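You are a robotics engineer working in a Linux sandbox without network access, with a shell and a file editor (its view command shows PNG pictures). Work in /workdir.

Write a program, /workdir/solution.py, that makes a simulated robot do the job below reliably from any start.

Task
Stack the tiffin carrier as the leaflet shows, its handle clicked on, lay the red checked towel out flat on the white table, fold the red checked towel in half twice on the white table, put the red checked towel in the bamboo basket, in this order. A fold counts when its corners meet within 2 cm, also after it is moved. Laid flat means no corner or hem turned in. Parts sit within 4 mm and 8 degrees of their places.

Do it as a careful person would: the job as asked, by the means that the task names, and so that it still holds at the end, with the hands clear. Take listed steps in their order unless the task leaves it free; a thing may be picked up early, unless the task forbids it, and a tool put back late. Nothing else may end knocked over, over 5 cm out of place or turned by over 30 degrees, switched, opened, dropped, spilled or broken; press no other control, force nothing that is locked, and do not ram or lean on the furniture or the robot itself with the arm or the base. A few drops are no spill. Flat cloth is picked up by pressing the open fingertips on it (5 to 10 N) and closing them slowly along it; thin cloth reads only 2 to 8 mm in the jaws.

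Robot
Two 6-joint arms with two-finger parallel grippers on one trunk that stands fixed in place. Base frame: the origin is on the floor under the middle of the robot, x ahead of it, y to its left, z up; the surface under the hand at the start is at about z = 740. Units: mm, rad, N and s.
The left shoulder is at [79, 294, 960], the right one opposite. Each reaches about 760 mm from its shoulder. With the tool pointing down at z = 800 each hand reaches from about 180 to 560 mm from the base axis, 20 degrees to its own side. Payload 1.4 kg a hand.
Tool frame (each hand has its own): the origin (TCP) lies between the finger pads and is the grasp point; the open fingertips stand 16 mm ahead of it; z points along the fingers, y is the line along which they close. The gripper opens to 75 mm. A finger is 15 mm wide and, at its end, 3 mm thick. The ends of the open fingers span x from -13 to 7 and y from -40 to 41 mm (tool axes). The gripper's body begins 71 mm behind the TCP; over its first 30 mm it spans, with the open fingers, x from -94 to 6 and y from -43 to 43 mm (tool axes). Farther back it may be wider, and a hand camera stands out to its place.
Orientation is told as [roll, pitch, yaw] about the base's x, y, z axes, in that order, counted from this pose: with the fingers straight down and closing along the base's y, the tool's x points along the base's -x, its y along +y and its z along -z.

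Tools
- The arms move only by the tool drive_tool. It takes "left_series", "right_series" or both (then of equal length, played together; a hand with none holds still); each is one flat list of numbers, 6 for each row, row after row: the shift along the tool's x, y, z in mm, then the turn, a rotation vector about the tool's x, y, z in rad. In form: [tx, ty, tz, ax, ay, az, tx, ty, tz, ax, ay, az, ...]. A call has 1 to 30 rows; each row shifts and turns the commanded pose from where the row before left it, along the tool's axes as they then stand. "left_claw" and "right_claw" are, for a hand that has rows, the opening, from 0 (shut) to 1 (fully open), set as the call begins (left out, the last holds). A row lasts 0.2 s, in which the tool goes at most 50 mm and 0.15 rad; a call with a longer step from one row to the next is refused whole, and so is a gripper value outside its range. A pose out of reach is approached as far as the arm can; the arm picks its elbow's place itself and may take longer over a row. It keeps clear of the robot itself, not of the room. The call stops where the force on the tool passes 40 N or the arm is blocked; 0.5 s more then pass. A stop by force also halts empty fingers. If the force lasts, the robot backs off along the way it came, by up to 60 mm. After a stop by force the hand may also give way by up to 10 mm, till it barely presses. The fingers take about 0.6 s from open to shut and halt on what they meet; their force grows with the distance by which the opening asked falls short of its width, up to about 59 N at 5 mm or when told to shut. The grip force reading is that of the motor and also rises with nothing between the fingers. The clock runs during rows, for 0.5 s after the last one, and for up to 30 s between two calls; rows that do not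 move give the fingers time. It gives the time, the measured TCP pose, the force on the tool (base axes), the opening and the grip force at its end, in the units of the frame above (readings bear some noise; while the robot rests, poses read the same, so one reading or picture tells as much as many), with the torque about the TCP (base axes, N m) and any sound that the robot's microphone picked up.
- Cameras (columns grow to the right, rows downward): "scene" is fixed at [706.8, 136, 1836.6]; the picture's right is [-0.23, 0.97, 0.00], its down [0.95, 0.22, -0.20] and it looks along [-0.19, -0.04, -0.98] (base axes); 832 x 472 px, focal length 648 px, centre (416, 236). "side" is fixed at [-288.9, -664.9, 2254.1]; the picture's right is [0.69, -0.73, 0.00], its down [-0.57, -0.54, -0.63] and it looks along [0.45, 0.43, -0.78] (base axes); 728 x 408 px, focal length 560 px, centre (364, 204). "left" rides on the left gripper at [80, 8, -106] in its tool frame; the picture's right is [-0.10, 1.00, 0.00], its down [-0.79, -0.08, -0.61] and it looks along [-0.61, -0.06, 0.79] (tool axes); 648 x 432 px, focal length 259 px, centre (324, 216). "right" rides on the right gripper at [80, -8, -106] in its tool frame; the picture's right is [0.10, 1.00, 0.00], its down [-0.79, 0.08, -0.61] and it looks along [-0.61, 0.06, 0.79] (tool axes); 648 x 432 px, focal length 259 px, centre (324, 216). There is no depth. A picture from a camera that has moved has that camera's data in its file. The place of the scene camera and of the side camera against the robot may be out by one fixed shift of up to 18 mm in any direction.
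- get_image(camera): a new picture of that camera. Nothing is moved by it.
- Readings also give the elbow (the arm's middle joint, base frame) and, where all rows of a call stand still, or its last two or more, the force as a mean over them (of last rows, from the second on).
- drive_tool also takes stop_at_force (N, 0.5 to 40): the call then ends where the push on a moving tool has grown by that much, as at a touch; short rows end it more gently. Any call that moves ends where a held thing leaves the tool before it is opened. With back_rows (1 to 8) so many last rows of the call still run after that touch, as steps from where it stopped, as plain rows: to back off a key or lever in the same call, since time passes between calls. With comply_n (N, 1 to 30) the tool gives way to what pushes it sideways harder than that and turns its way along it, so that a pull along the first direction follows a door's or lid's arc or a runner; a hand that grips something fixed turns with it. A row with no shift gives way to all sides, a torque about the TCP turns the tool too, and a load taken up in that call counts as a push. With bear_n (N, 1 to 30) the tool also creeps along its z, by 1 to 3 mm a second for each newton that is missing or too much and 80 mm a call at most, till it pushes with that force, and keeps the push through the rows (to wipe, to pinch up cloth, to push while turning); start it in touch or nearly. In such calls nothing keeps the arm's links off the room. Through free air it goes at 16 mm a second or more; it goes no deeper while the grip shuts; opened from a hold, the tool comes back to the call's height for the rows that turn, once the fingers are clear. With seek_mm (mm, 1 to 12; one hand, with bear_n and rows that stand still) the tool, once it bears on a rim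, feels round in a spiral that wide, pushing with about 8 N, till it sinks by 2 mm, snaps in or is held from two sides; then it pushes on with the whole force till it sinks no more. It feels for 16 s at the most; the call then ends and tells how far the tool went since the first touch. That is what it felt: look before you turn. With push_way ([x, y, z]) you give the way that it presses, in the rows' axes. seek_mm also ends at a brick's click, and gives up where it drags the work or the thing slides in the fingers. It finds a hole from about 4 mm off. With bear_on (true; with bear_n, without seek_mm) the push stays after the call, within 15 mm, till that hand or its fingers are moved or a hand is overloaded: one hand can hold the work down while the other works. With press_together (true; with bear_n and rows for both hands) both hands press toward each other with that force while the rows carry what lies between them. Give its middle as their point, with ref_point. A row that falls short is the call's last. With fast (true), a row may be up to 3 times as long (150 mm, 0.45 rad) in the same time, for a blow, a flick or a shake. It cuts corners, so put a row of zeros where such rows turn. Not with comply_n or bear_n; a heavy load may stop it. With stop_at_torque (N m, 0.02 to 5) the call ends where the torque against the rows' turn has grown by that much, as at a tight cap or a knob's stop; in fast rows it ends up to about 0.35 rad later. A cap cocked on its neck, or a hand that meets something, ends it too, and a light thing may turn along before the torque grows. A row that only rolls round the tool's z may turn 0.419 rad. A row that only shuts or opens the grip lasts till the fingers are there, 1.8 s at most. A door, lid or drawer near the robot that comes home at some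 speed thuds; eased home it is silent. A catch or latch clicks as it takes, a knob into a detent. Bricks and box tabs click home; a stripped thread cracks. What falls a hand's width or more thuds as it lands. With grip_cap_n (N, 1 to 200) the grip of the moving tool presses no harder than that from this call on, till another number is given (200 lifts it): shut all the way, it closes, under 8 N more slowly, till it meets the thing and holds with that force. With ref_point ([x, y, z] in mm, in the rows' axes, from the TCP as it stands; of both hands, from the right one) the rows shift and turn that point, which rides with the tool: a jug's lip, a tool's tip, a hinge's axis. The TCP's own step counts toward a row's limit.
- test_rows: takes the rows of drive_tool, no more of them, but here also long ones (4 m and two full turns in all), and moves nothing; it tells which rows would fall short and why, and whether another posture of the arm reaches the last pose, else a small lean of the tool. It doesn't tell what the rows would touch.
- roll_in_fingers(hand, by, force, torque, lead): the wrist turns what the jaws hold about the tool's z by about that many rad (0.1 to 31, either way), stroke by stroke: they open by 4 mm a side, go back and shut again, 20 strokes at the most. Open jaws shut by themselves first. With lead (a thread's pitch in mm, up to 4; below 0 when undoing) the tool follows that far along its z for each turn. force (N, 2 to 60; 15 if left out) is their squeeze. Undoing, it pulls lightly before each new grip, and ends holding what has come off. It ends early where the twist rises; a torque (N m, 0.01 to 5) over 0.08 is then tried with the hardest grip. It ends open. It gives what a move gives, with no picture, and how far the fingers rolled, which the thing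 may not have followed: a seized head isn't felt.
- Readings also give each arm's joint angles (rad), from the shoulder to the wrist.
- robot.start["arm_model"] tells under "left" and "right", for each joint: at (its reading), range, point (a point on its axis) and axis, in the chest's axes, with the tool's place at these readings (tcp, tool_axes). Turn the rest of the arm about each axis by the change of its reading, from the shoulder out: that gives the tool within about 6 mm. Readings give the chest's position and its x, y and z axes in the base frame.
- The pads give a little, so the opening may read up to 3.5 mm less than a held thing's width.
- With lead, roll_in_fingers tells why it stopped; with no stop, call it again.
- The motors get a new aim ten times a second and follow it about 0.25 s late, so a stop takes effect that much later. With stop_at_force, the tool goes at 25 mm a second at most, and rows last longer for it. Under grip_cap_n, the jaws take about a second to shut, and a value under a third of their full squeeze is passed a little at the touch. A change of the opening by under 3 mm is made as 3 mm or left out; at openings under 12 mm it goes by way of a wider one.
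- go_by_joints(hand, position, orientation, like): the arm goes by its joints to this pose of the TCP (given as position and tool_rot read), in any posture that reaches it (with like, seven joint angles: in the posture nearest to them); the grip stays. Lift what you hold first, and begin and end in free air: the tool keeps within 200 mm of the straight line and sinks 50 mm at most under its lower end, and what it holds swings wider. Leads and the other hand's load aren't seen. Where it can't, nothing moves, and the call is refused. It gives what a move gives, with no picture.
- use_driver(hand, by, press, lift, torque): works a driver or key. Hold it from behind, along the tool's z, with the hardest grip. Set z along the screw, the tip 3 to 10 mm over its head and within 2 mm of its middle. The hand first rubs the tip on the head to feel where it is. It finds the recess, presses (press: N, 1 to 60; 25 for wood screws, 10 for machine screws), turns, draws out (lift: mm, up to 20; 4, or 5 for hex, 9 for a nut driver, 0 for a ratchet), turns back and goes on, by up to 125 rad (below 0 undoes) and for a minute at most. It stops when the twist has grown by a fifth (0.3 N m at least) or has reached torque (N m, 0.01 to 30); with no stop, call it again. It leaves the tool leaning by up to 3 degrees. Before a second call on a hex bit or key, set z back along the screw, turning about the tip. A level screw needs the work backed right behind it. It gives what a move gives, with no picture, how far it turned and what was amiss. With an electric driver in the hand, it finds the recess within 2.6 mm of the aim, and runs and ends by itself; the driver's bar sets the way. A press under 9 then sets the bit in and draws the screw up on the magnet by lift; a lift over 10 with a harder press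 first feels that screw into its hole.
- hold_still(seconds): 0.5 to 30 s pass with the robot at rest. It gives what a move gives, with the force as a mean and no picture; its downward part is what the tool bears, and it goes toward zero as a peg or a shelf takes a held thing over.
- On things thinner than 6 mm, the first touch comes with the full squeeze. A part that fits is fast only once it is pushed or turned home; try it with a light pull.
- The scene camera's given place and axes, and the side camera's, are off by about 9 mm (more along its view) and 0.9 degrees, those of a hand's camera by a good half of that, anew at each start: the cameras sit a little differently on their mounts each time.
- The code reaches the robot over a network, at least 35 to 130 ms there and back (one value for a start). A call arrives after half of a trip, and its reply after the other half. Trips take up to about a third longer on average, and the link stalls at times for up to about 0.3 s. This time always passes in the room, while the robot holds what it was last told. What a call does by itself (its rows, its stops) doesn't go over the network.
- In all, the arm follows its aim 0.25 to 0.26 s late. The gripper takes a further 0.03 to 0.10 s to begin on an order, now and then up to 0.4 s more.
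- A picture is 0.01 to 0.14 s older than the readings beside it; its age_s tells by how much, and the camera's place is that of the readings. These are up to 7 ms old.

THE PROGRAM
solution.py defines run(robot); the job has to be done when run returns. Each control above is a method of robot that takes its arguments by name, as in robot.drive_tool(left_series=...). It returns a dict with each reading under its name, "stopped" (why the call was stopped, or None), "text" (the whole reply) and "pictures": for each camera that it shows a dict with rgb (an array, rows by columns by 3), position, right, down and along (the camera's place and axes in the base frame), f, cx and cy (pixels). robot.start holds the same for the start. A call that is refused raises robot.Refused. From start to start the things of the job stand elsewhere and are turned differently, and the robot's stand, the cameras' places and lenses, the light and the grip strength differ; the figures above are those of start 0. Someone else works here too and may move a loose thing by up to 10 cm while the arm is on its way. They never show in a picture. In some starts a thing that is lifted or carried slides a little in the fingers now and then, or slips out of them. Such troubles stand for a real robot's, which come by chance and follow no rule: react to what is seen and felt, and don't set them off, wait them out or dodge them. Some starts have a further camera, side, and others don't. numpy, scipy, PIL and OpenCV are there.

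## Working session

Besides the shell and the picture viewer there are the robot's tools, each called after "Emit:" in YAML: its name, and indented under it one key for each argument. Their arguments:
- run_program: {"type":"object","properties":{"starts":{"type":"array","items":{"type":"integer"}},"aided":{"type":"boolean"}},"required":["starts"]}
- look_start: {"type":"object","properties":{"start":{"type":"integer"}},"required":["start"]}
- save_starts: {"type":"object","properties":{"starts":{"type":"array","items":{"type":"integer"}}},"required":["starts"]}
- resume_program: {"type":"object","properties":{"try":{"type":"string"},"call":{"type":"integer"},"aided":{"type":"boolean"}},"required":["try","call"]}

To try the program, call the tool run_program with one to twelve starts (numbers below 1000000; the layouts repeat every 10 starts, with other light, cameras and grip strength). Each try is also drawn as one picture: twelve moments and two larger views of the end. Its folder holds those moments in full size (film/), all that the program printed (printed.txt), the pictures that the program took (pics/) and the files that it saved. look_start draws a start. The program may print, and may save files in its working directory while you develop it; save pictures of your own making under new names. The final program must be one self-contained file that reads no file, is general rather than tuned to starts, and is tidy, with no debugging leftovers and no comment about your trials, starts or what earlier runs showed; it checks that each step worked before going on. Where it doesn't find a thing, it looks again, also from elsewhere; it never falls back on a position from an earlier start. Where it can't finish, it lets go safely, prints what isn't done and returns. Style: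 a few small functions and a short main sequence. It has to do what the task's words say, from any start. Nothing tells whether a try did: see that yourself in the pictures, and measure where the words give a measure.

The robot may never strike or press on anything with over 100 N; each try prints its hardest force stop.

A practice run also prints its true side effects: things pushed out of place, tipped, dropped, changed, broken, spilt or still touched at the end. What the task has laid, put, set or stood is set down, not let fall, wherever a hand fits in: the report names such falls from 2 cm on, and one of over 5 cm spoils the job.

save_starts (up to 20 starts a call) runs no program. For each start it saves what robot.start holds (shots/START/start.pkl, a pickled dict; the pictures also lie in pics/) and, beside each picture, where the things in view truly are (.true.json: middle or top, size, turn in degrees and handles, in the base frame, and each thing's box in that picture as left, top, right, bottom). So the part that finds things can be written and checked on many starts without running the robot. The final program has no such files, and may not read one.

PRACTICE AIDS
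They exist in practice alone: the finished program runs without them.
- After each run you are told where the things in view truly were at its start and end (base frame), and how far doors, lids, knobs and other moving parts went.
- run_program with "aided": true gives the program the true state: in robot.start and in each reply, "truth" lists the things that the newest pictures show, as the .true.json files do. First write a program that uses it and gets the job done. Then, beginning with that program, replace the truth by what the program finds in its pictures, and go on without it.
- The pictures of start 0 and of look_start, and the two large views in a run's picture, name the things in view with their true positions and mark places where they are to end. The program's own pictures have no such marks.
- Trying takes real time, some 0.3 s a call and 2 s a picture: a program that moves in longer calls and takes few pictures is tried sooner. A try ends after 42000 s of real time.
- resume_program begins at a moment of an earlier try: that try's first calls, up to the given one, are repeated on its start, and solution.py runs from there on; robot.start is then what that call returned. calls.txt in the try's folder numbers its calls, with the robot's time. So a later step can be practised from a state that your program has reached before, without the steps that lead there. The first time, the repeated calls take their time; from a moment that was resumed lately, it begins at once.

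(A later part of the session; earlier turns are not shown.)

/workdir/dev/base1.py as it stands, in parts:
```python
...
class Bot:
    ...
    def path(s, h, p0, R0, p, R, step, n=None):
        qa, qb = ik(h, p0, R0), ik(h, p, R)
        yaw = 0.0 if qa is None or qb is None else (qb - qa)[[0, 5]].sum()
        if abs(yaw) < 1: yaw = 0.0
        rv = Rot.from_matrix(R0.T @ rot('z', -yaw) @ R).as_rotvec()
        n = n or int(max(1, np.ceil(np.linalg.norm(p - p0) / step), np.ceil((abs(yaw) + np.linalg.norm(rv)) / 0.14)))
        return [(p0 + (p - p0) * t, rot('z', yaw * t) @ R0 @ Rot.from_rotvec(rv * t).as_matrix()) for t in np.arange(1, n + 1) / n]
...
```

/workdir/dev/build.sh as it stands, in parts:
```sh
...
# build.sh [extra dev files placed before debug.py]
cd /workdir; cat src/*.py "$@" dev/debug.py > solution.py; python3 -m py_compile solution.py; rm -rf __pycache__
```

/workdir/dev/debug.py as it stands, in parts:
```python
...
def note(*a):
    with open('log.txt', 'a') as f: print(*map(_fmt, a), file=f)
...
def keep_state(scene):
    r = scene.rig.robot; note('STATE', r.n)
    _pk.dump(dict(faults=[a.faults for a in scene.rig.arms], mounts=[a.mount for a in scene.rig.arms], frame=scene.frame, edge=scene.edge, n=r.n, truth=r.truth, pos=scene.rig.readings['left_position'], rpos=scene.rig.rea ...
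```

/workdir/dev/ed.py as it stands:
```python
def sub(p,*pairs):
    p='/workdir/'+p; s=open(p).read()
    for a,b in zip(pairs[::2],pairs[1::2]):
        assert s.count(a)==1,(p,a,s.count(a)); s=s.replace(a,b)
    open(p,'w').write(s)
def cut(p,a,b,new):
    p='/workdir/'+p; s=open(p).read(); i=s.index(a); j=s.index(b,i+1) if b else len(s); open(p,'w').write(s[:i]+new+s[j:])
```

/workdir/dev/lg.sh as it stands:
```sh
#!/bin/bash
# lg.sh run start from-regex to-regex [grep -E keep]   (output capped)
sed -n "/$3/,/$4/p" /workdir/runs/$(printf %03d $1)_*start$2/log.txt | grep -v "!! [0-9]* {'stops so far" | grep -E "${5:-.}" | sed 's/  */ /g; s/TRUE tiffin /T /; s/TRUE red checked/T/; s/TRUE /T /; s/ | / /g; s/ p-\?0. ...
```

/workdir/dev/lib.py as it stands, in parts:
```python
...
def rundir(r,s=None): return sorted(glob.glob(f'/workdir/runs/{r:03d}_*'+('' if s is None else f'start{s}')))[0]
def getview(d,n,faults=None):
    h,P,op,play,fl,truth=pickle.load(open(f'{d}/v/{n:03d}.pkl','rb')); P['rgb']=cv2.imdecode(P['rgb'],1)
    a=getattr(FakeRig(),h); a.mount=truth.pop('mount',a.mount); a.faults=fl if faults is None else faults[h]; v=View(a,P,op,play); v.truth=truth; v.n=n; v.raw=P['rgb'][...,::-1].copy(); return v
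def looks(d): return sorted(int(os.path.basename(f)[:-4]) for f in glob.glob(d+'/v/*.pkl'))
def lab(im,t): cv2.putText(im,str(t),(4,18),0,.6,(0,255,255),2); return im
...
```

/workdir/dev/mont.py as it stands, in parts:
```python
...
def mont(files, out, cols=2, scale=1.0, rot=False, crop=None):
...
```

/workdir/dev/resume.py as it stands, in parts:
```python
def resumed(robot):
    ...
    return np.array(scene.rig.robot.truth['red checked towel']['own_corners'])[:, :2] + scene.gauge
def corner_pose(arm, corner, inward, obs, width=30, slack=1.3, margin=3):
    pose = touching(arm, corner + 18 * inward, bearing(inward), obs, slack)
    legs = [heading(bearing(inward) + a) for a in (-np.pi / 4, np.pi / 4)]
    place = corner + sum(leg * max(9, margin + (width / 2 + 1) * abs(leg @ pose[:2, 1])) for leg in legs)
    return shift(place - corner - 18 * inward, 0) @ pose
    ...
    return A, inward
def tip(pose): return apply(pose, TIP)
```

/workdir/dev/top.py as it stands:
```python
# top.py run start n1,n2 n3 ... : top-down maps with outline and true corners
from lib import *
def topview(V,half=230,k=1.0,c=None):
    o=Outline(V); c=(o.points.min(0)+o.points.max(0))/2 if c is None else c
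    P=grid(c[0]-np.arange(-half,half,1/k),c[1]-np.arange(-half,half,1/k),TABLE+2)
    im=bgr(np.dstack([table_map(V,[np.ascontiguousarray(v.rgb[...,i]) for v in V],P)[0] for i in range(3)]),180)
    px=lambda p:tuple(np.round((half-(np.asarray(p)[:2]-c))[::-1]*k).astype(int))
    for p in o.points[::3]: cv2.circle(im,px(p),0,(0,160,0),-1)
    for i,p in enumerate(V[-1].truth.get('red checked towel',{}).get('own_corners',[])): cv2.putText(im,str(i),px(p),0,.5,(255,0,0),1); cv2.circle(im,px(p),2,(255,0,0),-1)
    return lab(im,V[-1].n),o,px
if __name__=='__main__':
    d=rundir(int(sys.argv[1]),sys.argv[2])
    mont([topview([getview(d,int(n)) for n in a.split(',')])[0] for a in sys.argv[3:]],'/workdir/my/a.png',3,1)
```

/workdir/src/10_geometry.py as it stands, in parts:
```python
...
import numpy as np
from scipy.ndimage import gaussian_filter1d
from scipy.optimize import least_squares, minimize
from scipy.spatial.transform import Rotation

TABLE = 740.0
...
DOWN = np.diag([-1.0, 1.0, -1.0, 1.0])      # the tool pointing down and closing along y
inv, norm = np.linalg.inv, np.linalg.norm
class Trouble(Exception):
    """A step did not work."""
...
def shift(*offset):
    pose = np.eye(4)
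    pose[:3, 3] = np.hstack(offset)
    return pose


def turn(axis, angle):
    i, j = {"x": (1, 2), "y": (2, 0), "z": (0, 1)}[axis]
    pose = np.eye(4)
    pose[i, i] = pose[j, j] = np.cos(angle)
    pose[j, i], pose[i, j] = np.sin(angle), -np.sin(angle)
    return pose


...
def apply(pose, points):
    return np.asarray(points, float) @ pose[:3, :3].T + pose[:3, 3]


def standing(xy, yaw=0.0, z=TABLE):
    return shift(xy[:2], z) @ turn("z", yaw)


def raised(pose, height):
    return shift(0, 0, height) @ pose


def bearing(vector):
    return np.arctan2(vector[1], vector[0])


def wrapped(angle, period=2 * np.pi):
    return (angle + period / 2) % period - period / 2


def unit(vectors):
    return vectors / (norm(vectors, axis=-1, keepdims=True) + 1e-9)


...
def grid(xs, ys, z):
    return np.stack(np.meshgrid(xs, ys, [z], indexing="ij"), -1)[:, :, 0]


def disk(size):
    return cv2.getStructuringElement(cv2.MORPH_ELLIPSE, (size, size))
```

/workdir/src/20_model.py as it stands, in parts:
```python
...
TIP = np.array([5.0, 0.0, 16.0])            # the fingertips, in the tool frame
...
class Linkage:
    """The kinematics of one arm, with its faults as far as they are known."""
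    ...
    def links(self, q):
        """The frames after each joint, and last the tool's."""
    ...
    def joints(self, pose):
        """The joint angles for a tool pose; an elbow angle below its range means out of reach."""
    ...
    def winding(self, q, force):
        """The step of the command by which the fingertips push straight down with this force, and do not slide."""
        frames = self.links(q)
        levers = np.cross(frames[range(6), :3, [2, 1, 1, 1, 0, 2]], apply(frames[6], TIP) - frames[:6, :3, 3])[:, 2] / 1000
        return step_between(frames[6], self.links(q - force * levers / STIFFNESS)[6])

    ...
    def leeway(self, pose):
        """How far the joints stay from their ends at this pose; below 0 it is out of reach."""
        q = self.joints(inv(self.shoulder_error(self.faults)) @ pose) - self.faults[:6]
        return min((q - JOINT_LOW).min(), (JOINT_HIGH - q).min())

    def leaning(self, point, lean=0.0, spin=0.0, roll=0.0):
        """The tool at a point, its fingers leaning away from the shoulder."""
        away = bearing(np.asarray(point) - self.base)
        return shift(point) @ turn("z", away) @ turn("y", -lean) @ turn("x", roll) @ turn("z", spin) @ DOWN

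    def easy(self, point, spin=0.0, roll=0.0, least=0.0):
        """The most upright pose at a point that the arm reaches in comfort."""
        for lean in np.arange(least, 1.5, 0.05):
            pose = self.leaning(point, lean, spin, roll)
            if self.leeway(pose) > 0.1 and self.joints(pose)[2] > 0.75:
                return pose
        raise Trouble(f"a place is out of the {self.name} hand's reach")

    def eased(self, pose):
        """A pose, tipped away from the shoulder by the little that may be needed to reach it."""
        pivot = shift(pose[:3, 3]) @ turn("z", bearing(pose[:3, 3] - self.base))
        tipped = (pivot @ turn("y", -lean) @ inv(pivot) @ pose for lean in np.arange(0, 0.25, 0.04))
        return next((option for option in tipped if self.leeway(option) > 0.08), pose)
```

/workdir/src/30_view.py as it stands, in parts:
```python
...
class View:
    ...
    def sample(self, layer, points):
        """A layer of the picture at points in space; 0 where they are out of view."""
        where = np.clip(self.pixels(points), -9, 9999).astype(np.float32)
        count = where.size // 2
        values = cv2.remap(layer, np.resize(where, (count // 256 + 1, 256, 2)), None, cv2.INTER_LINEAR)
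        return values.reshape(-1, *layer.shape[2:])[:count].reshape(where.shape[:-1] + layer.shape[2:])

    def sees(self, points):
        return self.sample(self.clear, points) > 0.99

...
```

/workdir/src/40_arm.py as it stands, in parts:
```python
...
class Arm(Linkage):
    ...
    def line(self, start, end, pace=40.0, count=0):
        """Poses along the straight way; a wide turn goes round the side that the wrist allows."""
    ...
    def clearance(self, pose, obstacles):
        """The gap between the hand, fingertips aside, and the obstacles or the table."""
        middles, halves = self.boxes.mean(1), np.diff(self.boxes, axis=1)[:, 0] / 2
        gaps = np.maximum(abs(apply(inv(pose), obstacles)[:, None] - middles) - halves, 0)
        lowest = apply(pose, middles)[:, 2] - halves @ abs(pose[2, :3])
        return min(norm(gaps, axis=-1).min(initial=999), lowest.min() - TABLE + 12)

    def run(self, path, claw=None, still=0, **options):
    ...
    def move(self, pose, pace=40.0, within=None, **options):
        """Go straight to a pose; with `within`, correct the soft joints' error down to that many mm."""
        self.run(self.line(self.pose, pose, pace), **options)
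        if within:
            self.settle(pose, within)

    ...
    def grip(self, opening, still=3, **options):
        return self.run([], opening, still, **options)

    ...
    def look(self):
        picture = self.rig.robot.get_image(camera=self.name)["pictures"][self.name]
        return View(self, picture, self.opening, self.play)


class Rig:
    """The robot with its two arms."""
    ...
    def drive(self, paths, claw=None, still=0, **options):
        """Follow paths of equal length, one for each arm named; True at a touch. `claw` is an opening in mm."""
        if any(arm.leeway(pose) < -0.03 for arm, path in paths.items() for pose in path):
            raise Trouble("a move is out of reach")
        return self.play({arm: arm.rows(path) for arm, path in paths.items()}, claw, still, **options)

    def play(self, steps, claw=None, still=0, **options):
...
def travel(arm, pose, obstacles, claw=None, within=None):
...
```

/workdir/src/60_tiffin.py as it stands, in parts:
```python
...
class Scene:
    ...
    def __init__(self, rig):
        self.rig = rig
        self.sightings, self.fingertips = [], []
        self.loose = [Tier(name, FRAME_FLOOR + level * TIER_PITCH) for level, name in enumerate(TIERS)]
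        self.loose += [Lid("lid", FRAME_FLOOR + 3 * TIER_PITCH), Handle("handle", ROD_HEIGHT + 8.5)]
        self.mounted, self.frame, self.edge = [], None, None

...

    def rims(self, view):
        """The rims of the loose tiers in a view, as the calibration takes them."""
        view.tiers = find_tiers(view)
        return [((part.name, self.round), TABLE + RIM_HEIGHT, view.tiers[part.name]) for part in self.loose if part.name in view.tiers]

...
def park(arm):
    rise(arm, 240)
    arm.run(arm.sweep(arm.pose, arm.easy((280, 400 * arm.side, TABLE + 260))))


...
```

View /workdir/my/a.png

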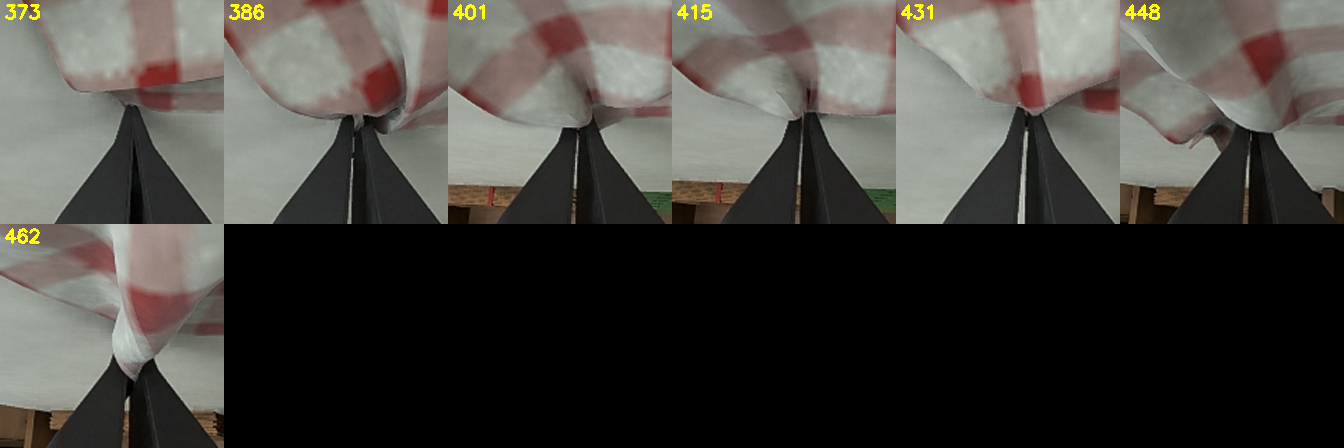

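```bash
cd /workdir
cat > src/70_cloth.py <<'E'
# ---------------------------------------------------------------- seeing the towel

CELL = 1.5      # the size of a cell in maps of the table

# A place on the towel's outline, the inward normals of the one or two hems there, and how surely it is a flat corner.
Spot = collections.namedtuple("Spot", "place normals quality")


def heading(angle):
    return np.array([np.cos(angle), np.sin(angle)])


def left_of(vector):
    return vector @ np.array([[0, 1], [-1, 0]])


def redness(view):
    """How red each pixel is; wood and bamboo do not count."""
    red, green, blue = np.moveaxis(np.log(cv2.GaussianBlur(view.rgb, (0, 0), 0.9) + 0.05), -1, 0)
    return red - green - 1.5 * np.maximum(green - blue - 0.1, 0)


def table_map(views, layer, points):
    """A layer of several pictures laid out over the table, each cell from the nearest camera that sees it."""
    weights = np.array([view.sees(points) / norm(points - view.eye, axis=-1) for view in views])
    values = np.array([view.sample(layer(view), points) for view in views])
    seen = weights.max(0) > 0
    return np.take_along_axis(values, weights.argmax(0)[None], 0)[0] * seen, seen


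class Outline:
    """The towel's outline on the table as some views show it; its points run anticlockwise, 2 mm apart."""

    def __init__(self, views):
        self.origin = np.array([180.0, -600.0])
        cells = grid(np.arange(0, 620, CELL), np.arange(0, 900, CELL), TABLE + 2) + np.r_[self.origin, 0]
        red, seen = table_map(views, redness, cells)
        self.red = cv2.morphologyEx(np.maximum(red, 0), cv2.MORPH_TOPHAT, disk(35))
        _, labels = cv2.connectedComponents((self.red > 0.05).astype(np.uint8))
        mask = np.isin(labels, labels[cv2.erode(self.red, disk(5)) > 0.14]).astype(np.uint8)
        contours = cv2.findContours(cv2.morphologyEx(mask, cv2.MORPH_CLOSE, disk(31)), cv2.RETR_EXTERNAL, cv2.CHAIN_APPROX_NONE)[0]
        if max(map(cv2.contourArea, contours), default=0) < 300:
            raise Trouble("the towel is not in sight")
        points = gaussian_filter1d(max(contours, key=cv2.contourArea)[:, 0, ::-1] * CELL + self.origin, 1, axis=0, mode="wrap")
        lengths = np.cumsum(norm(points - np.roll(points, 1, 0), axis=1))
        self.points = points[np.searchsorted(lengths, np.arange(0, lengths[-1], 2))]
        self.cut_off = self.at(cv2.erode(seen.astype(np.float32), disk(25)), self.points) < 0.5

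    def at(self, layer, places):
        return map_coordinates(layer, np.moveaxis((places - self.origin) / CELL, -1, 0), order=1)

    def stretch(self, first, last):
        return self.points[np.arange(first, last) % len(self.points)]

    def corner(self, index):
        """The corner that the outline makes at a point. A true one is square, has a red hem on both legs, and checks in line with them."""
        legs = self.stretch(index - 22, index - 2), self.stretch(index + 3, index + 23)
        normals = np.array([left_of(unit(leg[10:].mean(0) - leg[:10].mean(0))) for leg in legs])
        inward = bearing(normals.sum(0))
        square = np.array([heading(inward - np.pi / 4), heading(inward + np.pi / 4)])
        if abs(normals[0] @ normals[1]) > 0.4:
            return Spot(self.points[index], square, 0.0)
        place = np.linalg.solve(normals, [leg.mean(0) @ normal + 1 for leg, normal in zip(legs, normals)])
        hem = min(np.percentile(np.max([self.at(self.red, leg + d * normal) for d in (0, 1.5, 3)], 0), 15) for leg, normal in zip(legs, normals))
        checks = np.sqrt(self.at(self.red, place + grid(np.arange(4, 46, 2), np.arange(4, 46, 2), 0)[..., :2] @ inv(normals).T) + 0.1)
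        stray = checks - checks.mean(0) - checks.mean(1)[:, None] + checks.mean()
        return Spot(place, square, min(hem / 0.05, 1) * max(1 - 2 * stray.var() / checks.var(), 0.05))

    def corners(self):
        """All sharp places of the outline, the best first."""
        before, after = (unit(np.roll(self.points, by, 0) - self.points) for by in (18, -18))
        sharpness = np.where((left_of(after) * before).sum(1) > 0, (before * after).sum(1), -1)
        peaks = (sharpness == maximum_filter1d(sharpness, 31, mode="wrap")) & (sharpness > -0.6) & ~self.cut_off
        return sorted(map(self.corner, np.flatnonzero(peaks)), key=lambda spot: -spot.quality)


E
sed -i 's/from scipy.ndimage import gaussian_filter1d/from scipy.ndimage import gaussian_filter1d, map_coordinates, maximum_filter1d/' src/10_geometry.py
cd dev; python3 - <<'E'
from ed import *
sub('dev/top.py',"    return lab(im","""    for s in o.corners():
        for n in s.normals: cv2.line(im,px(s.place),px(s.place+12*n),(0,255,255),1)
        cv2.putText(im,'%.2f'%s.quality,px(s.place-14*s.normals.sum(0)+[0,14]),0,.45,(0,0,0),1)
    return lab(im""","o.points[::3]","o.points[::2]")
E
cat > t34.py <<'E'
from top import *
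S=[(12,20,(319,321)),(12,20,(337,)),(13,21,(301,303)),(13,21,(324,326,328)),(14,29,(258,260)),(14,29,(278,280)),(15,29,(319,321,323,325)),(11,22,None),(11,24,None),(11,27,None),(11,25,None),(11,28,None)]
mont([topview([getview(rundir(r,s),n) for n in N or looks(rundir(r,s))[:5]],240 if N and N[0] not in (319,301,258) or r==15 else 150,340/480 if N and N[0] not in (319,301,258) or r==15 else 340/300)[0] for r,s,N in S],'/workdir/my/a.png',4,1)
E
time python3 t34.py
```

```text
Traceback (most recent call last):
  File "/workdir/dev/t34.py", line 3, in <module>
    mont([topview([getview(rundir(r,s),n) for n in N or looks(rundir(r,s))[:5]],240 if N and N[0] not in (319,301,258) or r==15 else 150,340/480 if N and N[0] not in (319,301,258) or r==15 else 340/300)[0] for r,s,N in S],'/workdir/my/a.png',4,1)
          ~~~~~~~^^^^^^^^^^^^^^^^^^^^^^^^^^^^^^^^^^^^^^^^^^^^^^^^^^^^^^^^^^^^^^^^^^^^^^^^^^^^^^^^^^^^^^^^^^^^^^^^^^^^^^^^^^^^^^^^^^^^^^^^^^^^^^^^^^^^^^^^^^^^^^^^^^^^^^^^^^^^^^^^^^^^^^^^^^^^^^^^^^^^^^^^^
  File "/workdir/dev/top.py", line 6, in topview
    im=bgr(np.dstack([table_map(V,[np.ascontiguousarray(v.rgb[...,i]) for v in V],P)[0] for i in range(3)]),180)
                      ~~~~~~~~~^^^^^^^^^^^^^^^^^^^^^^^^^^^^^^^^^^^^^^^^^^^^^^^^^^^^^
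  File "/workdir/src/70_cloth.py", line 26, in table_map
    values = np.array([view.sample(layer(view), points) for view in views])
                                   ~~~~~^^^^^^
TypeError: 'list' object is not callable

real	0m0.491s
user	0m0.364s
sys	0m0.101s
```

View /workdir/my/a.png

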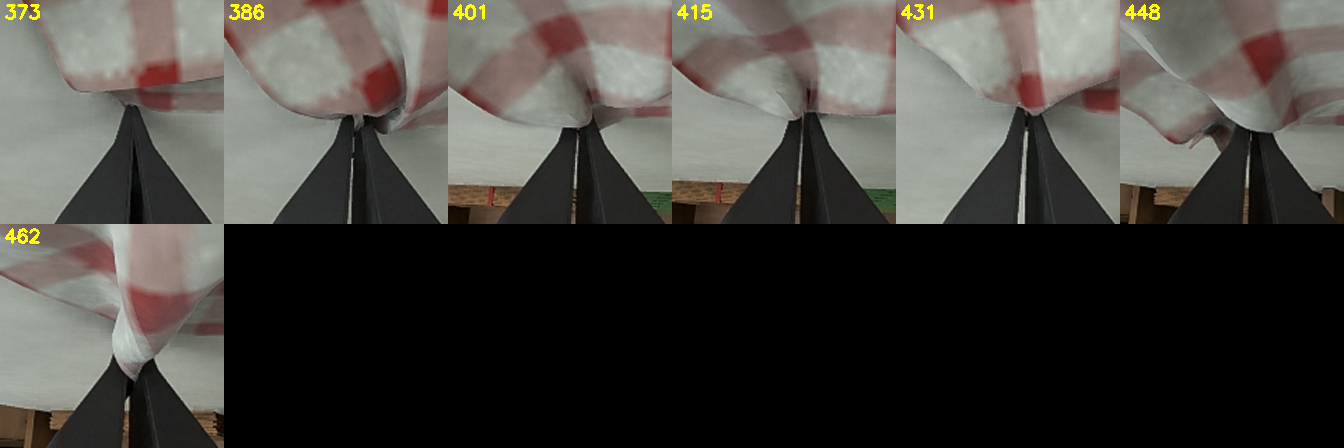

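```bash
cd /workdir/dev; rm ../my/a.png; sed -i 's/\[np.ascontiguousarray(v.rgb\[...,i\]) for v in V\]/lambda v:np.ascontiguousarray(v.rgb[...,i])/' top.py; time python3 t34.py 2>&1 | tail -3 | cut -c1-200
```

```text
real	0m3.315s
user	0m3.171s
sys	0m0.300s
```

View /workdir/my/a.png

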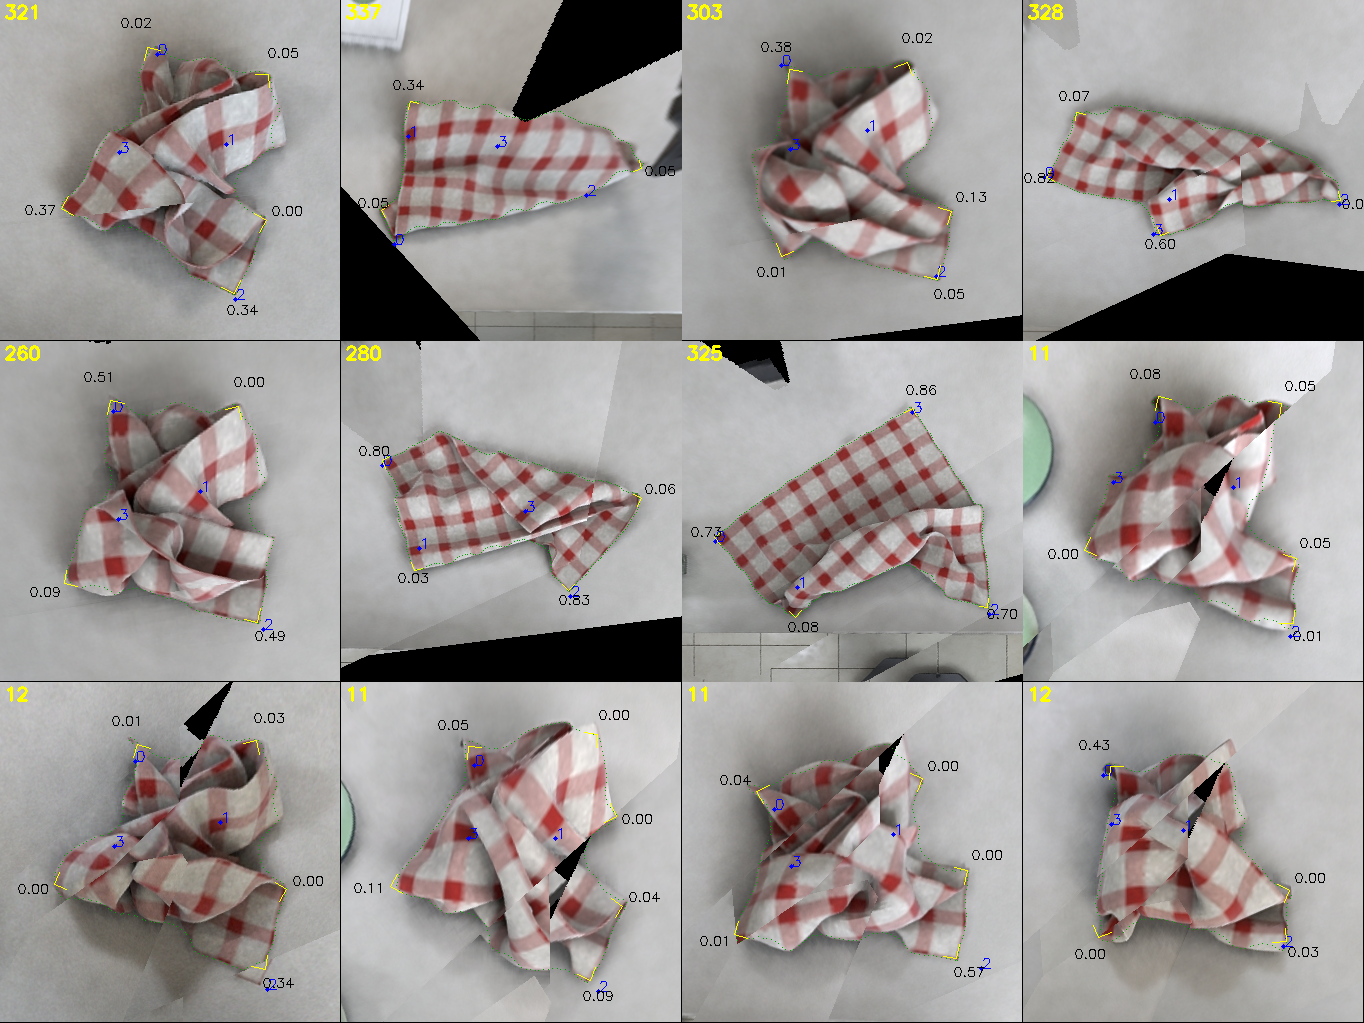

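```bash
cd /workdir && cat >> src/70_cloth.py <<'E'
def viewpoint(arm, place, distance):
    """A pose from which the camera has a place in the middle of what the fingers leave free."""
    sight = shift(-arm.mount[:3, 3] - distance * np.array([-0.27, 0, 0.96]))
    poses = [arm.leaning(np.r_[place, TABLE], lean) @ sight for lean in np.arange(-0.25, 0.9, 0.05)]
    return next(filter(arm.comfortable, poses), poses[-1])


def see_towel(scene, arm, place, looks=6):
    """Look down at a place, and then wherever the towel goes on beyond what has been seen."""
    views = []
    for _ in range(looks):
        travel(arm, viewpoint(arm, place, 340), scene.around(arm), claw=0)
        views.append(arm.look())
        outline = Outline(views)
        unseen = outline.points[outline.cut_off]
        if not len(unseen):
            break
        place = unseen[norm(unseen - unseen.mean(0), axis=1).argmin()]
    note('towel', ','.join(str(view.n) for view in views), *[(spot.place, spot.quality) for spot in outline.corners()])
    scene.towel = outline.points.mean(0)
    return outline


# ---------------------------------------------------------------- handling cloth

PINCH_WIDTH, PINCH_FORCE = 42.0, 6.0


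def fingertips(arm):
    return apply(arm.pose, TIP)[:2]


def pinching(scene, arm, spot):
    """The best pose with both open fingertips on the cloth at a spot, or None."""
    away, obstacles = bearing(spot.place - arm.base[:2]), scene.around(arm)
    options = itertools.product(np.arange(-1.6, 1.61, 0.1), np.arange(0, 0.81, 0.08))
    for spin, lean in sorted(options, key=lambda o: abs(wrapped(away + o[0] - bearing(spot.normals.sum(0)), np.pi)) / 3 + o[1]):
        depths = np.maximum(14, 3 + (PINCH_WIDTH / 2 + 1) * abs(spot.normals @ left_of(heading(away + spin))))
        pose = standing(spot.place + depths @ spot.normals, away + spin) @ turn("y", -lean) @ DOWN @ shift(-TIP)
        if arm.comfortable(pose) and arm.clearance(pose, obstacles) > 14:
            return pose
    return None


def pinch(scene, arm, spot):
    """Press the open fingertips on the cloth at a spot and close them along it. Gives their distances from its hems."""
    pose = pinching(scene, arm, spot)
    if pose is None:
        raise Trouble(f"the towel is out of the {arm.name} hand's reach")
    travel(arm, arm.eased(raised(pose, 60)), scene.around(arm), claw=PINCH_WIDTH)
    arm.look()  # DEBUG
    arm.move(raised(pose, 14), pace=20, within=4)
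    arm.move(raised(pose, 3), pace=5, within=2.5)
    depths = spot.normals @ (fingertips(arm) - spot.place)
    step = arm.winding(arm.angles, PINCH_FORCE / 4)
    arm.rig.play({arm: [step] * 4})
    arm.grip(0, 5)
    arm.rig.play({arm: [-step] * 4})
    note('pinch', arm.name, spot.place, pose, depths, arm.opening)
    if arm.opening < 1:
        raise Trouble("the fingers have not caught the towel")
    return depths


def carrying(arm, place, height):
    """A pose with the fingertips at a height over a place."""
    return arm.easy(np.r_[place, TABLE + height]) @ shift(-TIP)


def carry(stations, pace=25.0, still=0):
    """Lead the hands that hold the towel, in step, through stations that each give a pose for every hand."""
    paths = {arm: [arm.pose] for arm in stations[0]}
    for station in stations:
        count = max(len(arm.line(paths[arm][-1], pose, pace)) for arm, pose in station.items())
        for arm, pose in station.items():
            paths[arm] += map(arm.eased, arm.line(paths[arm][-1], pose, pace, count))
    arm.rig.drive({arm: path[1:] for arm, path in paths.items()}, still=still)
    if min(arm.opening for arm in paths) < 0.7:
        raise Trouble("the towel has slipped out")


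def let_lie(rig, arms):
    """Open the hands and lift them off the cloth."""
    rig.drive({arm: [] for arm in arms}, PINCH_WIDTH + 4, 4)
    rig.drive({arm: arm.line(arm.pose, arm.eased(raised(arm.pose, 70)), count=5) for arm in arms})


E
cat > src/80_towel.py <<'E'
# ---------------------------------------------------------------- laying the towel flat

TRUE_CORNER = 0.55      # the least quality of a corner that is trusted


def lifted(arms, height):
    return {arm: carrying(arm, fingertips(arm), height) for arm in arms}


def trail(scene):
    """Let the towel hang from the right hand and lay it out behind the hand; its lowest corners come to lie in the open."""
    arm = scene.rig.right
    way = [{arm: carrying(arm, scene.spot(140, height - 370), height)} for height in (490, 400, 300, 200, 100, 10)]
    carry([lifted([arm], 130), {arm: carrying(arm, scene.spot(160, -40), 370)}, way[0]], still=4)
    carry(way[1:], pace=20)


def abreast(scene, span, depth, height, aside=0.0):
    """Both hands side by side at a depth on the table."""
    return {arm: carrying(arm, scene.spot(depth, aside + arm.side * span / 2), height) for arm in scene.rig.arms}


def hang_taut(scene):
    """Lift the towel with both hands and part them until it holds them back. Gives the span between them."""
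    arms = scene.rig.arms

    def span():
        return norm(fingertips(arms[0]) - fingertips(arms[1]))

    def part(by):
        carry([{arm: shift(0, arm.side * by / 2, 0) @ arm.pose for arm in arms}], pace=8)
        return by

    carry([lifted(arms, 100), abreast(scene, max(span(), 200), 190, 350, -30)], still=2)
    asked = span()
    while asked < min(span() + 35, 480):
        asked += part(24)
        note('span', asked, span())
    taut = span()
    part(taut - asked)
    return taut - 4


def lay_down(scene, span, start, end, aside=0.0):
    """Let the hanging towel's lower end touch the table at one depth, and lower the hands toward another."""
    way = [abreast(scene, span, depth, abs(depth - end) + 4, aside) for depth in np.linspace(start, end, 5)]
    carry(way[:1], pace=20, still=4)
    carry(way[1:], pace=20)


def lay_by_corners(scene, toward_robot=True):
    span = hang_taut(scene)
    if toward_robot:
        lay_down(scene, span, span + 70, 35)
    else:
        lay_down(scene, span, 5, span + 40)
    let_lie(scene.rig, scene.rig.arms)


def within_reach(scene, arm, spots):
    spot = next((spot for spot in spots if pinching(scene, arm, spot) is not None), None)
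    if spot is None:
        raise Trouble(f"the {arm.name} hand finds no place to take the towel")
    return spot


def hem_spots(outline, index):
    """Places on the two hems that leave a corner, as far from it as they lie straight; the farthest first."""
    for steps in (55, 45, 35, 28, 20):
        for first, last, at in ((index, index + steps + 14, index + steps), (index - steps - 14, index, index - steps)):
            leg = outline.stretch(first, last)
            normal = left_of(unit(leg[-1] - leg[0]))
            if np.ptp(leg @ normal) < 9 or steps == 20:
                yield Spot(outline.stretch(at, at + 1)[0], normal[None], 0.0)


def open_out(scene):
    """With a corner in the right hand, find the next corner and lay the towel down by the two.

    If that corner is hidden, the towel is hung between the held corner and a far hem; the next corner then hangs lowest.
    """
    left, right = scene.rig.arms
    outline = see_towel(scene, left, scene.spot(140, -10), looks=1)
    distances = norm(outline.points - fingertips(right), axis=1)
    spots = [spot for spot in outline.corners() if spot.quality > TRUE_CORNER and pinching(scene, left, spot) is not None
             and 0.5 < norm(spot.place - fingertips(right)) / distances.max() < 0.8]
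    if not spots:
        pinch(scene, left, within_reach(scene, left, hem_spots(outline, distances.argmax())))
        span = hang_taut(scene)
        lay_down(scene, span, 30, 50 + 0.75 * span, min(0, 140 - span / 2))
        let_lie(scene.rig, [left])
        spots = sorted(see_towel(scene, left, scene.spot(100, -40), looks=1).corners(), key=lambda spot: spot.place[0])[:1]
    pinch(scene, left, within_reach(scene, left, spots))
    lay_by_corners(scene)


def free_hems(outline):
    """Pairs of true corners that a straight hem joins, anticlockwise."""
    corners = sorted((norm(outline.points - spot.place, axis=1).argmin(), spot) for spot in outline.corners() if spot.quality > TRUE_CORNER)
    for (first, start), (last, end) in zip(corners, corners[1:] + corners[:1]):
        hem = outline.stretch(first, first + (last - first) % len(outline.points) + 1)
        if len(hem) > 100 and abs((hem - start.place) @ left_of(unit(end.place - start.place))).max() < 12:
            yield start, end


def lay_flat(scene):
    """Work on the towel until it lies flat where it can be folded. Gives its corners, anticlockwise from the far right one."""
    left, right = scene.rig.arms
    for _ in range(9):
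        park(left)
        outline = see_towel(scene, right, scene.towel)
        keep_state(scene)  # DEBUG
        hems = sorted(free_hems(outline), key=lambda hem: wrapped(bearing(hem[1].place - hem[0].place) - 1.25 * np.pi))
        if len(hems) == 4:
            return [start for start, _ in hems]
        pairs = [sorted(hem, key=lambda spot: -spot.place[1]) for hem in hems]
        pairs = [pair for pair in pairs if all(pinching(scene, arm, spot) is not None for arm, spot in zip(scene.rig.arms, pair))]
        if pairs:
            pair = max(pairs, key=lambda pair: pair[0].place[1] - pair[1].place[1])
            pinch(scene, right, pair[1])
            pinch(scene, left, pair[0])
            lay_by_corners(scene, sum(spot.normals[:, 0].sum() for spot in pair) > 0)
            continue
        spot = within_reach(scene, right, outline.corners())
        pinch(scene, right, spot)
        trail(scene)
        if spot.quality > TRUE_CORNER:
            open_out(scene)
        else:
            let_lie(scene.rig, [right])
    raise Trouble("the towel does not lie flat")


E
cd dev; python3 - <<'E'
from ed import *
sub('src/20_model.py','''            if self.leeway(pose) > 0.1 and self.joints(pose)[2] > 0.75:
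''','''            if self.comfortable(pose):
''','''    def leaning(self''','''    def comfortable(self, pose):
        return self.leeway(pose) > 0.1 and self.joints(pose)[2] > 0.72

    def leaning(self''')
sub('src/40_arm.py','''        return min(norm(gaps, axis=-1).min(initial=999), lowest.min() - TABLE + 12)
''','''        forearm = np.linspace(*self.links(self.joints(pose))[2:4, :3, 3], 7)
        return min(norm(gaps, axis=-1).min(), cdist(forearm, obstacles).min() - 35, lowest.min() - TABLE + 12)
''','"""The gap between the hand, fingertips aside, and','"""The gap between forearm and hand, fingertips aside, and')
sub('src/10_geometry.py','from scipy.spatial.transform','from scipy.spatial.distance import cdist\nfrom scipy.spatial.transform')
sub('src/60_tiffin.py','''    def rims(self''','''    def around(self, arm):
        """The obstacles for an arm, with the other hand among them."""
        other = self.rig.arms[arm is self.rig.left]
        hand = [point for box in other.boxes for point in itertools.product(*np.linspace(*box, 3).T)]
        return np.vstack([self.obstacles(), apply(other.pose, hand + [TIP])])

    def spot(self, depth, aside):
        """A place in the free part of the table, from the near edge and from the middle of that part."""
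        return apply(self.edge, [depth, min(self.frame[1, 3] - 320, -30) + aside, 0])[:2]

    def rims(self''','self.mounted, self.frame, self.edge = [], None, None','self.mounted, self.frame, self.edge, self.towel = [], None, None, None')
cut('dev/resume.py','def corner_pose','def tip(','')
sub('dev/debug.py',"('side', 'basket')","('towel', 'basket')")
E
cat > x7.py <<'E'
def run(robot):
    scene = resumed(robot)
    if scene.towel is None: scene.towel = np.array([scene.edge[0, 3] + 180, -280])
    note('FLAT', *[s.place for s in lay_flat(scene)])
E
cat > tl.sh <<'E'
#!/bin/bash
# tl.sh run start [from-regex]: short towel log (last truth before each towel line)
sed -n "/${3:-resumed\|STATE}/,\$p" /workdir/runs/$(printf %03d $1)_*start$2/log.txt | awk '/TRUE red/{t=$0; next} /^ +(\.|look|TRUE|cal)/{next} /^STATE|^span/{next} /^ +(File|~|\^)/{next} /^towel|^FOLD|^END/{sub(/ *TRUE red checked towel/,"  T",t); print t} {print}' | sed 's/\.[0-9]\([],]\)/\1/g; s/ r-\?0.0//' | cut -c1-${W:-170} | head -c ${CAP:-4000}
E
chmod +x tl.sh; cd ..; dev/build.sh dev/resume.py dev/x7.py
```

```text
(no output)
```

Emit:
resume_program:
  try: "017_start29"
  call: 367
  aided: true

```text
start 29: the program ran to its end; ended at 544 s after 58 calls; force stops 0; side effects: serbet is still touched; picture: runs/022_start29/film.png
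truly, at the start (base frame, mm): tiffin frame middle [420.0, 250.0, 831.0], turned -90.0 degrees; rice tier middle [441.0, -83.0, 766.0], turned 21.0 degrees; rendang tier middle [404.0, 87.0, 766.0], turned 93.0 degrees; green bean tier middle [560.0, 250.0, 766.0], turned -90.0 degrees; tiffin lid middle [610.0, -94.0, 753.0], turned -95.0 degrees; tiffin handle middle [571.0, 71.0, 749.0], turned -92.0 degrees; red checked towel middle [569.0, -303.0, 762.0], its own corners [[670.0, -248.0, 750.0], [600.0, -325.0, 741.0], [478.0, -380.0, 741.0], [575.0, -252.0, 776.0]], 21% lying open; white table top [737.0, 240.0, 740.0], turned -90.0 degrees; towel basket top [465.0, 463.0, 744.0], turned -88.0 degrees; bamboo basket middle [465.0, 463.0, 757.0], turned -88.0 degrees
truly, at the end (base frame, mm): tiffin frame middle [419.0, 250.0, 831.0], turned -90.0 degrees; rice tier middle [419.0, 250.0, 770.0], turned -90.0 degrees; rendang tier middle [418.0, 249.0, 816.0], turned -91.0 degrees; green bean tier middle [418.0, 251.0, 862.0], turned -90.0 degrees; tiffin lid middle [420.0, 251.0, 895.0], turned -82.0 degrees; tiffin handle middle [419.0, 250.0, 923.0], turned -90.0 degrees; red checked towel middle [538.0, -69.0, 743.0], its own corners [[696.0, 95.0, 747.0], [370.0, 81.0, 741.0], [375.0, -224.0, 752.0], [698.0, -238.0, 741.0]], 90% lying open; white table top [737.0, 240.0, 740.0], turned -90.0 degrees; towel basket top [465.0, 463.0, 744.0], turned -88.0 degrees; bamboo basket middle [465.0, 463.0, 757.0], turned -88.0 degrees
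pair[0])
    ~~~~~^^^^^^^^^^^^^^^^^^^^^^
  File "solution.py", line 1424, in pinch
    raise Trouble("the fingers have not caught the towel")
<run_path>.Trouble: the fingers have not caught the towel
```

Emit:
resume_program:
  try: "011_start22"
  call: 260
  aided: true

```text
start 22: the program ran to its end; ended at 409 s after 65 calls; force stops 0; side effects: serbet is still touched; picture: runs/023_start22/film.png
truly, at the start (base frame, mm): tiffin frame middle [428.0, 251.0, 831.0], turned -90.0 degrees; rice tier middle [435.0, -61.0, 766.0], turned -174.0 degrees; rendang tier middle [440.0, 104.0, 766.0], turned 178.0 degrees; green bean tier middle [560.0, 250.0, 766.0], turned -90.0 degrees; tiffin lid middle [587.0, -80.0, 753.0], turned -93.0 degrees; tiffin handle middle [580.0, 66.0, 749.0], turned -93.0 degrees; red checked towel middle [528.0, -257.0, 761.0], its own corners [[620.0, -216.0, 749.0], [563.0, -285.0, 741.0], [431.0, -335.0, 741.0], [567.0, -179.0, 741.0]], 20% lying open; white table top [737.0, 240.0, 740.0], turned -90.0 degrees; towel basket top [486.0, 472.0, 744.0], turned -81.0 degrees; bamboo basket middle [486.0, 472.0, 757.0], turned -81.0 degrees
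truly, at the end (base frame, mm): tiffin frame middle [428.0, 251.0, 831.0], turned -91.0 degrees; rice tier middle [427.0, 252.0, 770.0], turned 89.0 degrees; rendang tier middle [427.0, 252.0, 816.0], turned -91.0 degrees; green bean tier middle [428.0, 253.0, 862.0], turned -90.0 degrees; tiffin lid middle [430.0, 253.0, 895.0], turned -88.0 degrees; tiffin handle middle [428.0, 251.0, 923.0], turned -90.0 degrees; red checked towel middle [541.0, -85.0, 744.0], its own corners [[489.0, 137.0, 741.0], [346.0, -162.0, 741.0], [646.0, -270.0, 771.0], [549.0, -14.0, 741.0]], 70% lying open; white table top [737.0, 240.0, 740.0], turned -90.0 degrees; towel basket top [486.0, 472.0, 744.0], turned -81.0 degrees; banana leaf bundle middle [1055.0, -210.0, 752.0], turned -89.0 degrees
^^^^^^^^^^^^^^^^^^^^^^^^^^^^^^^^^^^^^^^^
  File "solution.py", line 1424, in pinch
    raise Trouble("the fingers have not caught the towel")
<run_path>.Trouble: the fingers have not caught the towel
```

```bash
cd /workdir && dev/tl.sh 22 29; grep ^span runs/022*/log.txt; dev/tl.sh 23 22
```

```text
resumed 367 <423.6 250.6 740.0 | y89.0 p0.0> <326.0 0.0 740.0 | y-0.0 p0.0 r0.0> [4,0]

towel 370,372,374 ([626,-283] 0.81) ([343,-240] 0.75) ([618,48] 0.66) ([407,49] 0.53)
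pinch right [626,-283] <608.1 -262.7 756.7 | y-44.2 p-22.9> [19,18] 2.10
pinch left [618,48] <603.0 21.0 755.8 | y4.4 p-36.7> [14,26] 1.50
  T ([[695,90,745],[387,103,741],[378,-230,746],[704,-235,741]],0.95,760)
towel 405,407,409,411 ([392,100] 0.82) ([703,-231] 0.74) ([386,-226] 0.73) ([701,94] 0.27)
pinch right [386,-226] <409.6 -205.0 756.0 | y47.1 p0.0> [19,17] 2.40
pinch left [392,100] <416.5 80.2 756.0 | y-42.4 p0.0> [18,17] 0.90
Traceback (most recent call last):
<run_path>.Trouble: the fingers have not caught the towel

real 315.36
span 305.81 292.45
span 329.81 298.52
span 353.81 303.07
resumed 260 <424.7 250.8 740.0 | y90.0 p0.0> <318.0 0.0 740.0 | y-0.0 p0.0 r0.0> [-3,-0]

towel 263,265 ([481,-344] 0.05) ([502,-155] 0.05) ([615,-218] 0.05) ([434,-337] 0.01) ([556,-331] 0.00)
pinch right [481,-344] <473.6 -324.3 756.0 | y-63.3 p0.0> [19,18] 1.90
  T ([[391,-74,741],[450,-147,748],[566,-404,744],[386,-237,750]],0.37,773)
towel 282,284 ([561,-401] 0.84) ([390,-73] 0.35) ([480,-442] 0.05)
pinch right [561,-401] <540.4 -394.5 756.3 | y-22.9 p-4.6> [18,20] 2.40
  T ([[435,-60,741],[437,-164,751],[497,-434,766],[514,-207,743]],0.33,782)
towel 298 ([433,-61] 0.04) ([482,-75] 0.00) ([504,-502] 0.00) ([509,-208] 0.00) ([373,-151] 0.00)
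pinch left [409,-118] <421.1 -123.9 756.7 | y-27.2 p-22.9> [15] 1.90
  T ([[500,145,741],[350,-153,741],[646,-268,771],[550,-10,741]],0.71,771)
towel 317 ([351,-151] 0.85) ([667,56] 0.10) ([620,-259] 0.01)
pinch left [351,-151] <372.4 -135.8 756.8 | y5.9 p-18.3> [13,22] 0.00
Traceback (most recent call last):
<run_path>.Trouble: the fingers have not caught the towel

real 404.87
```

```bash
cd /workdir; W=130 CAP=1500 dev/lg.sh 22 29 "pinch right .386" "pinch left"; W=130 CAP=1500 dev/lg.sh 23 22 "towel 317" "pinch left"; cd dev; cat > tops.py <<'E'
# tops.py run:start[:k1,k2] ... [cN] [pN]: all 'towel' looks of runs
from top import *
A=sys.argv[1:]; c=([int(a[1:]) for a in A if a[0]=='c'] or [4])[0]; p=([int(a[1:]) for a in A if a[0]=='p'] or [340])[0]; h=([int(a[1:]) for a in A if a[0]=='h'] or [250])[0]; ims=[]
for a in A:
    if not a[0].isdigit(): continue
    r,s,*k=a.split(':'); d=rundir(int(r),s); L=[l.split()[1] for l in open(d+'/log.txt') if l.startswith('towel')]
    if k: L=[L[int(i)] for i in k[0].split(',')]
    ims+=[topview([getview(d,int(n)) for n in l.split(',')],h,p/2/h)[0] for l in L]
mont(ims,'/workdir/my/a.png',min(c,len(ims)),1)
E
python3 tops.py 22:29 23:22 c3 p400
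```

```text
pinch right [386.8,-226.3] <409.6 -205.0 756.0 y47.1> [19.9,17.2] 2.40
 . 419 l t532 n14 <408.6 83.7 801.6 y-42.3 p-0.0 r-0.1> F [-5.8,2.6,-0.2] op 42.30
 look 420
 . 421 l t534 n3 <413.3 81.6 756.2 y-42.5 p-0.3 r-0.1> F [-0.9,-0.6,1.0] op 42.30
 . 422 l t535 n3 <411.8 83.4 743.1 y-42.5 p0.2 r-0.0> F [-3.8,2.1,0.7] op 42.30
 . 423 l t536 n4 <412.1 83.4 740.7 y-42.5 p0.2 r-0.1> F [-4.0,1.9,6.1] op 42.30
 . 424 l t542 n5 <414.0 82.2 740.8 y-42.5 p-0.3 r-0.1> F [-0.6,-1.3,7.0] op 1.50
 T towel ([[696,95,746],[375,79,741],[375,-224,752],[698,-238,741]],0.88,767)
 . 425 l t544 n4 <413.4 82.8 742.2 y-42.5 p-0.1 r-0.0> F [4.3,-2.8,0.1] op 0.90
 T towel ([[696,95,747],[370,81,741],[375,-224,752],[698,-238,741]],0.9,766)
pinch left [392.7,100.5] <416.5 80.2 756.0 y-42.4> [18.3,17.9] 0.90
towel 317 ([351.1,-151.0] 0.85) ([667.9,56.4] 0.10) ([620.2,-259.0] 0.01)
 . 318 l t401 n8 <369.5 -135.9 799.0 y6.6 p-18.9 r-2.4> F [4.5,-5.5,0.4] op 42.00
 T towel ([[501,143,741],[350,-154,741],[646,-270,771],[551,-11,741]],0.71,771)
 look 319
 . 320 l t402 n3 <372.8 -135.2 752.8 y5.8 p-18.3 r0.5> F [-0.2,0.5,1.2] op 42.00
 . 321 l t403 n2 <374.6 -137.9 743.7 y6.0 p-18.7 r-0.2> F [4.6,-6.8,-0.8] op 42.00
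 . 322 l t404 n1 <372.4 -135.4 742.5 y6.0 p-18.5 r-0.1> F [-3.6,5.2,1.2] op 42.00
 T towel ([[501,143,741],[350,-153,741],[646,-270,771],[551,-11,741]],0.71,771)
 . 323 l t405 n4 <372.2 -134.4 741.2 y5.9 p-18.4 r0.2> F [-0.1,0.3,6.2] op 42.00
 . 324 l t408 n5 <373.0 -135.6 741.0 y5.9 p-18.7 r-0.3> F [1.2,-2.8,7.8] op 0.00
 T towel ([[489,137,741],[350,-154,741],[645,-270,771],[549,-14,741]],0.69,771)
 . 325 l t409 n4 <372.7 -135.9 742.7 y5.7 p-18.3 r0.2> F [-4.9,6.1,1.1] op 0.00
 T towel ([[489,137,741],[346,-162,741],[646,-270,771],[549,-14,741]],0.71,771)
pinch left [351.1,-151.0] <372.4 -135.8 756.8 y5.9 p-18.3 r-0.0> [13.6,22.6] 0.00
```

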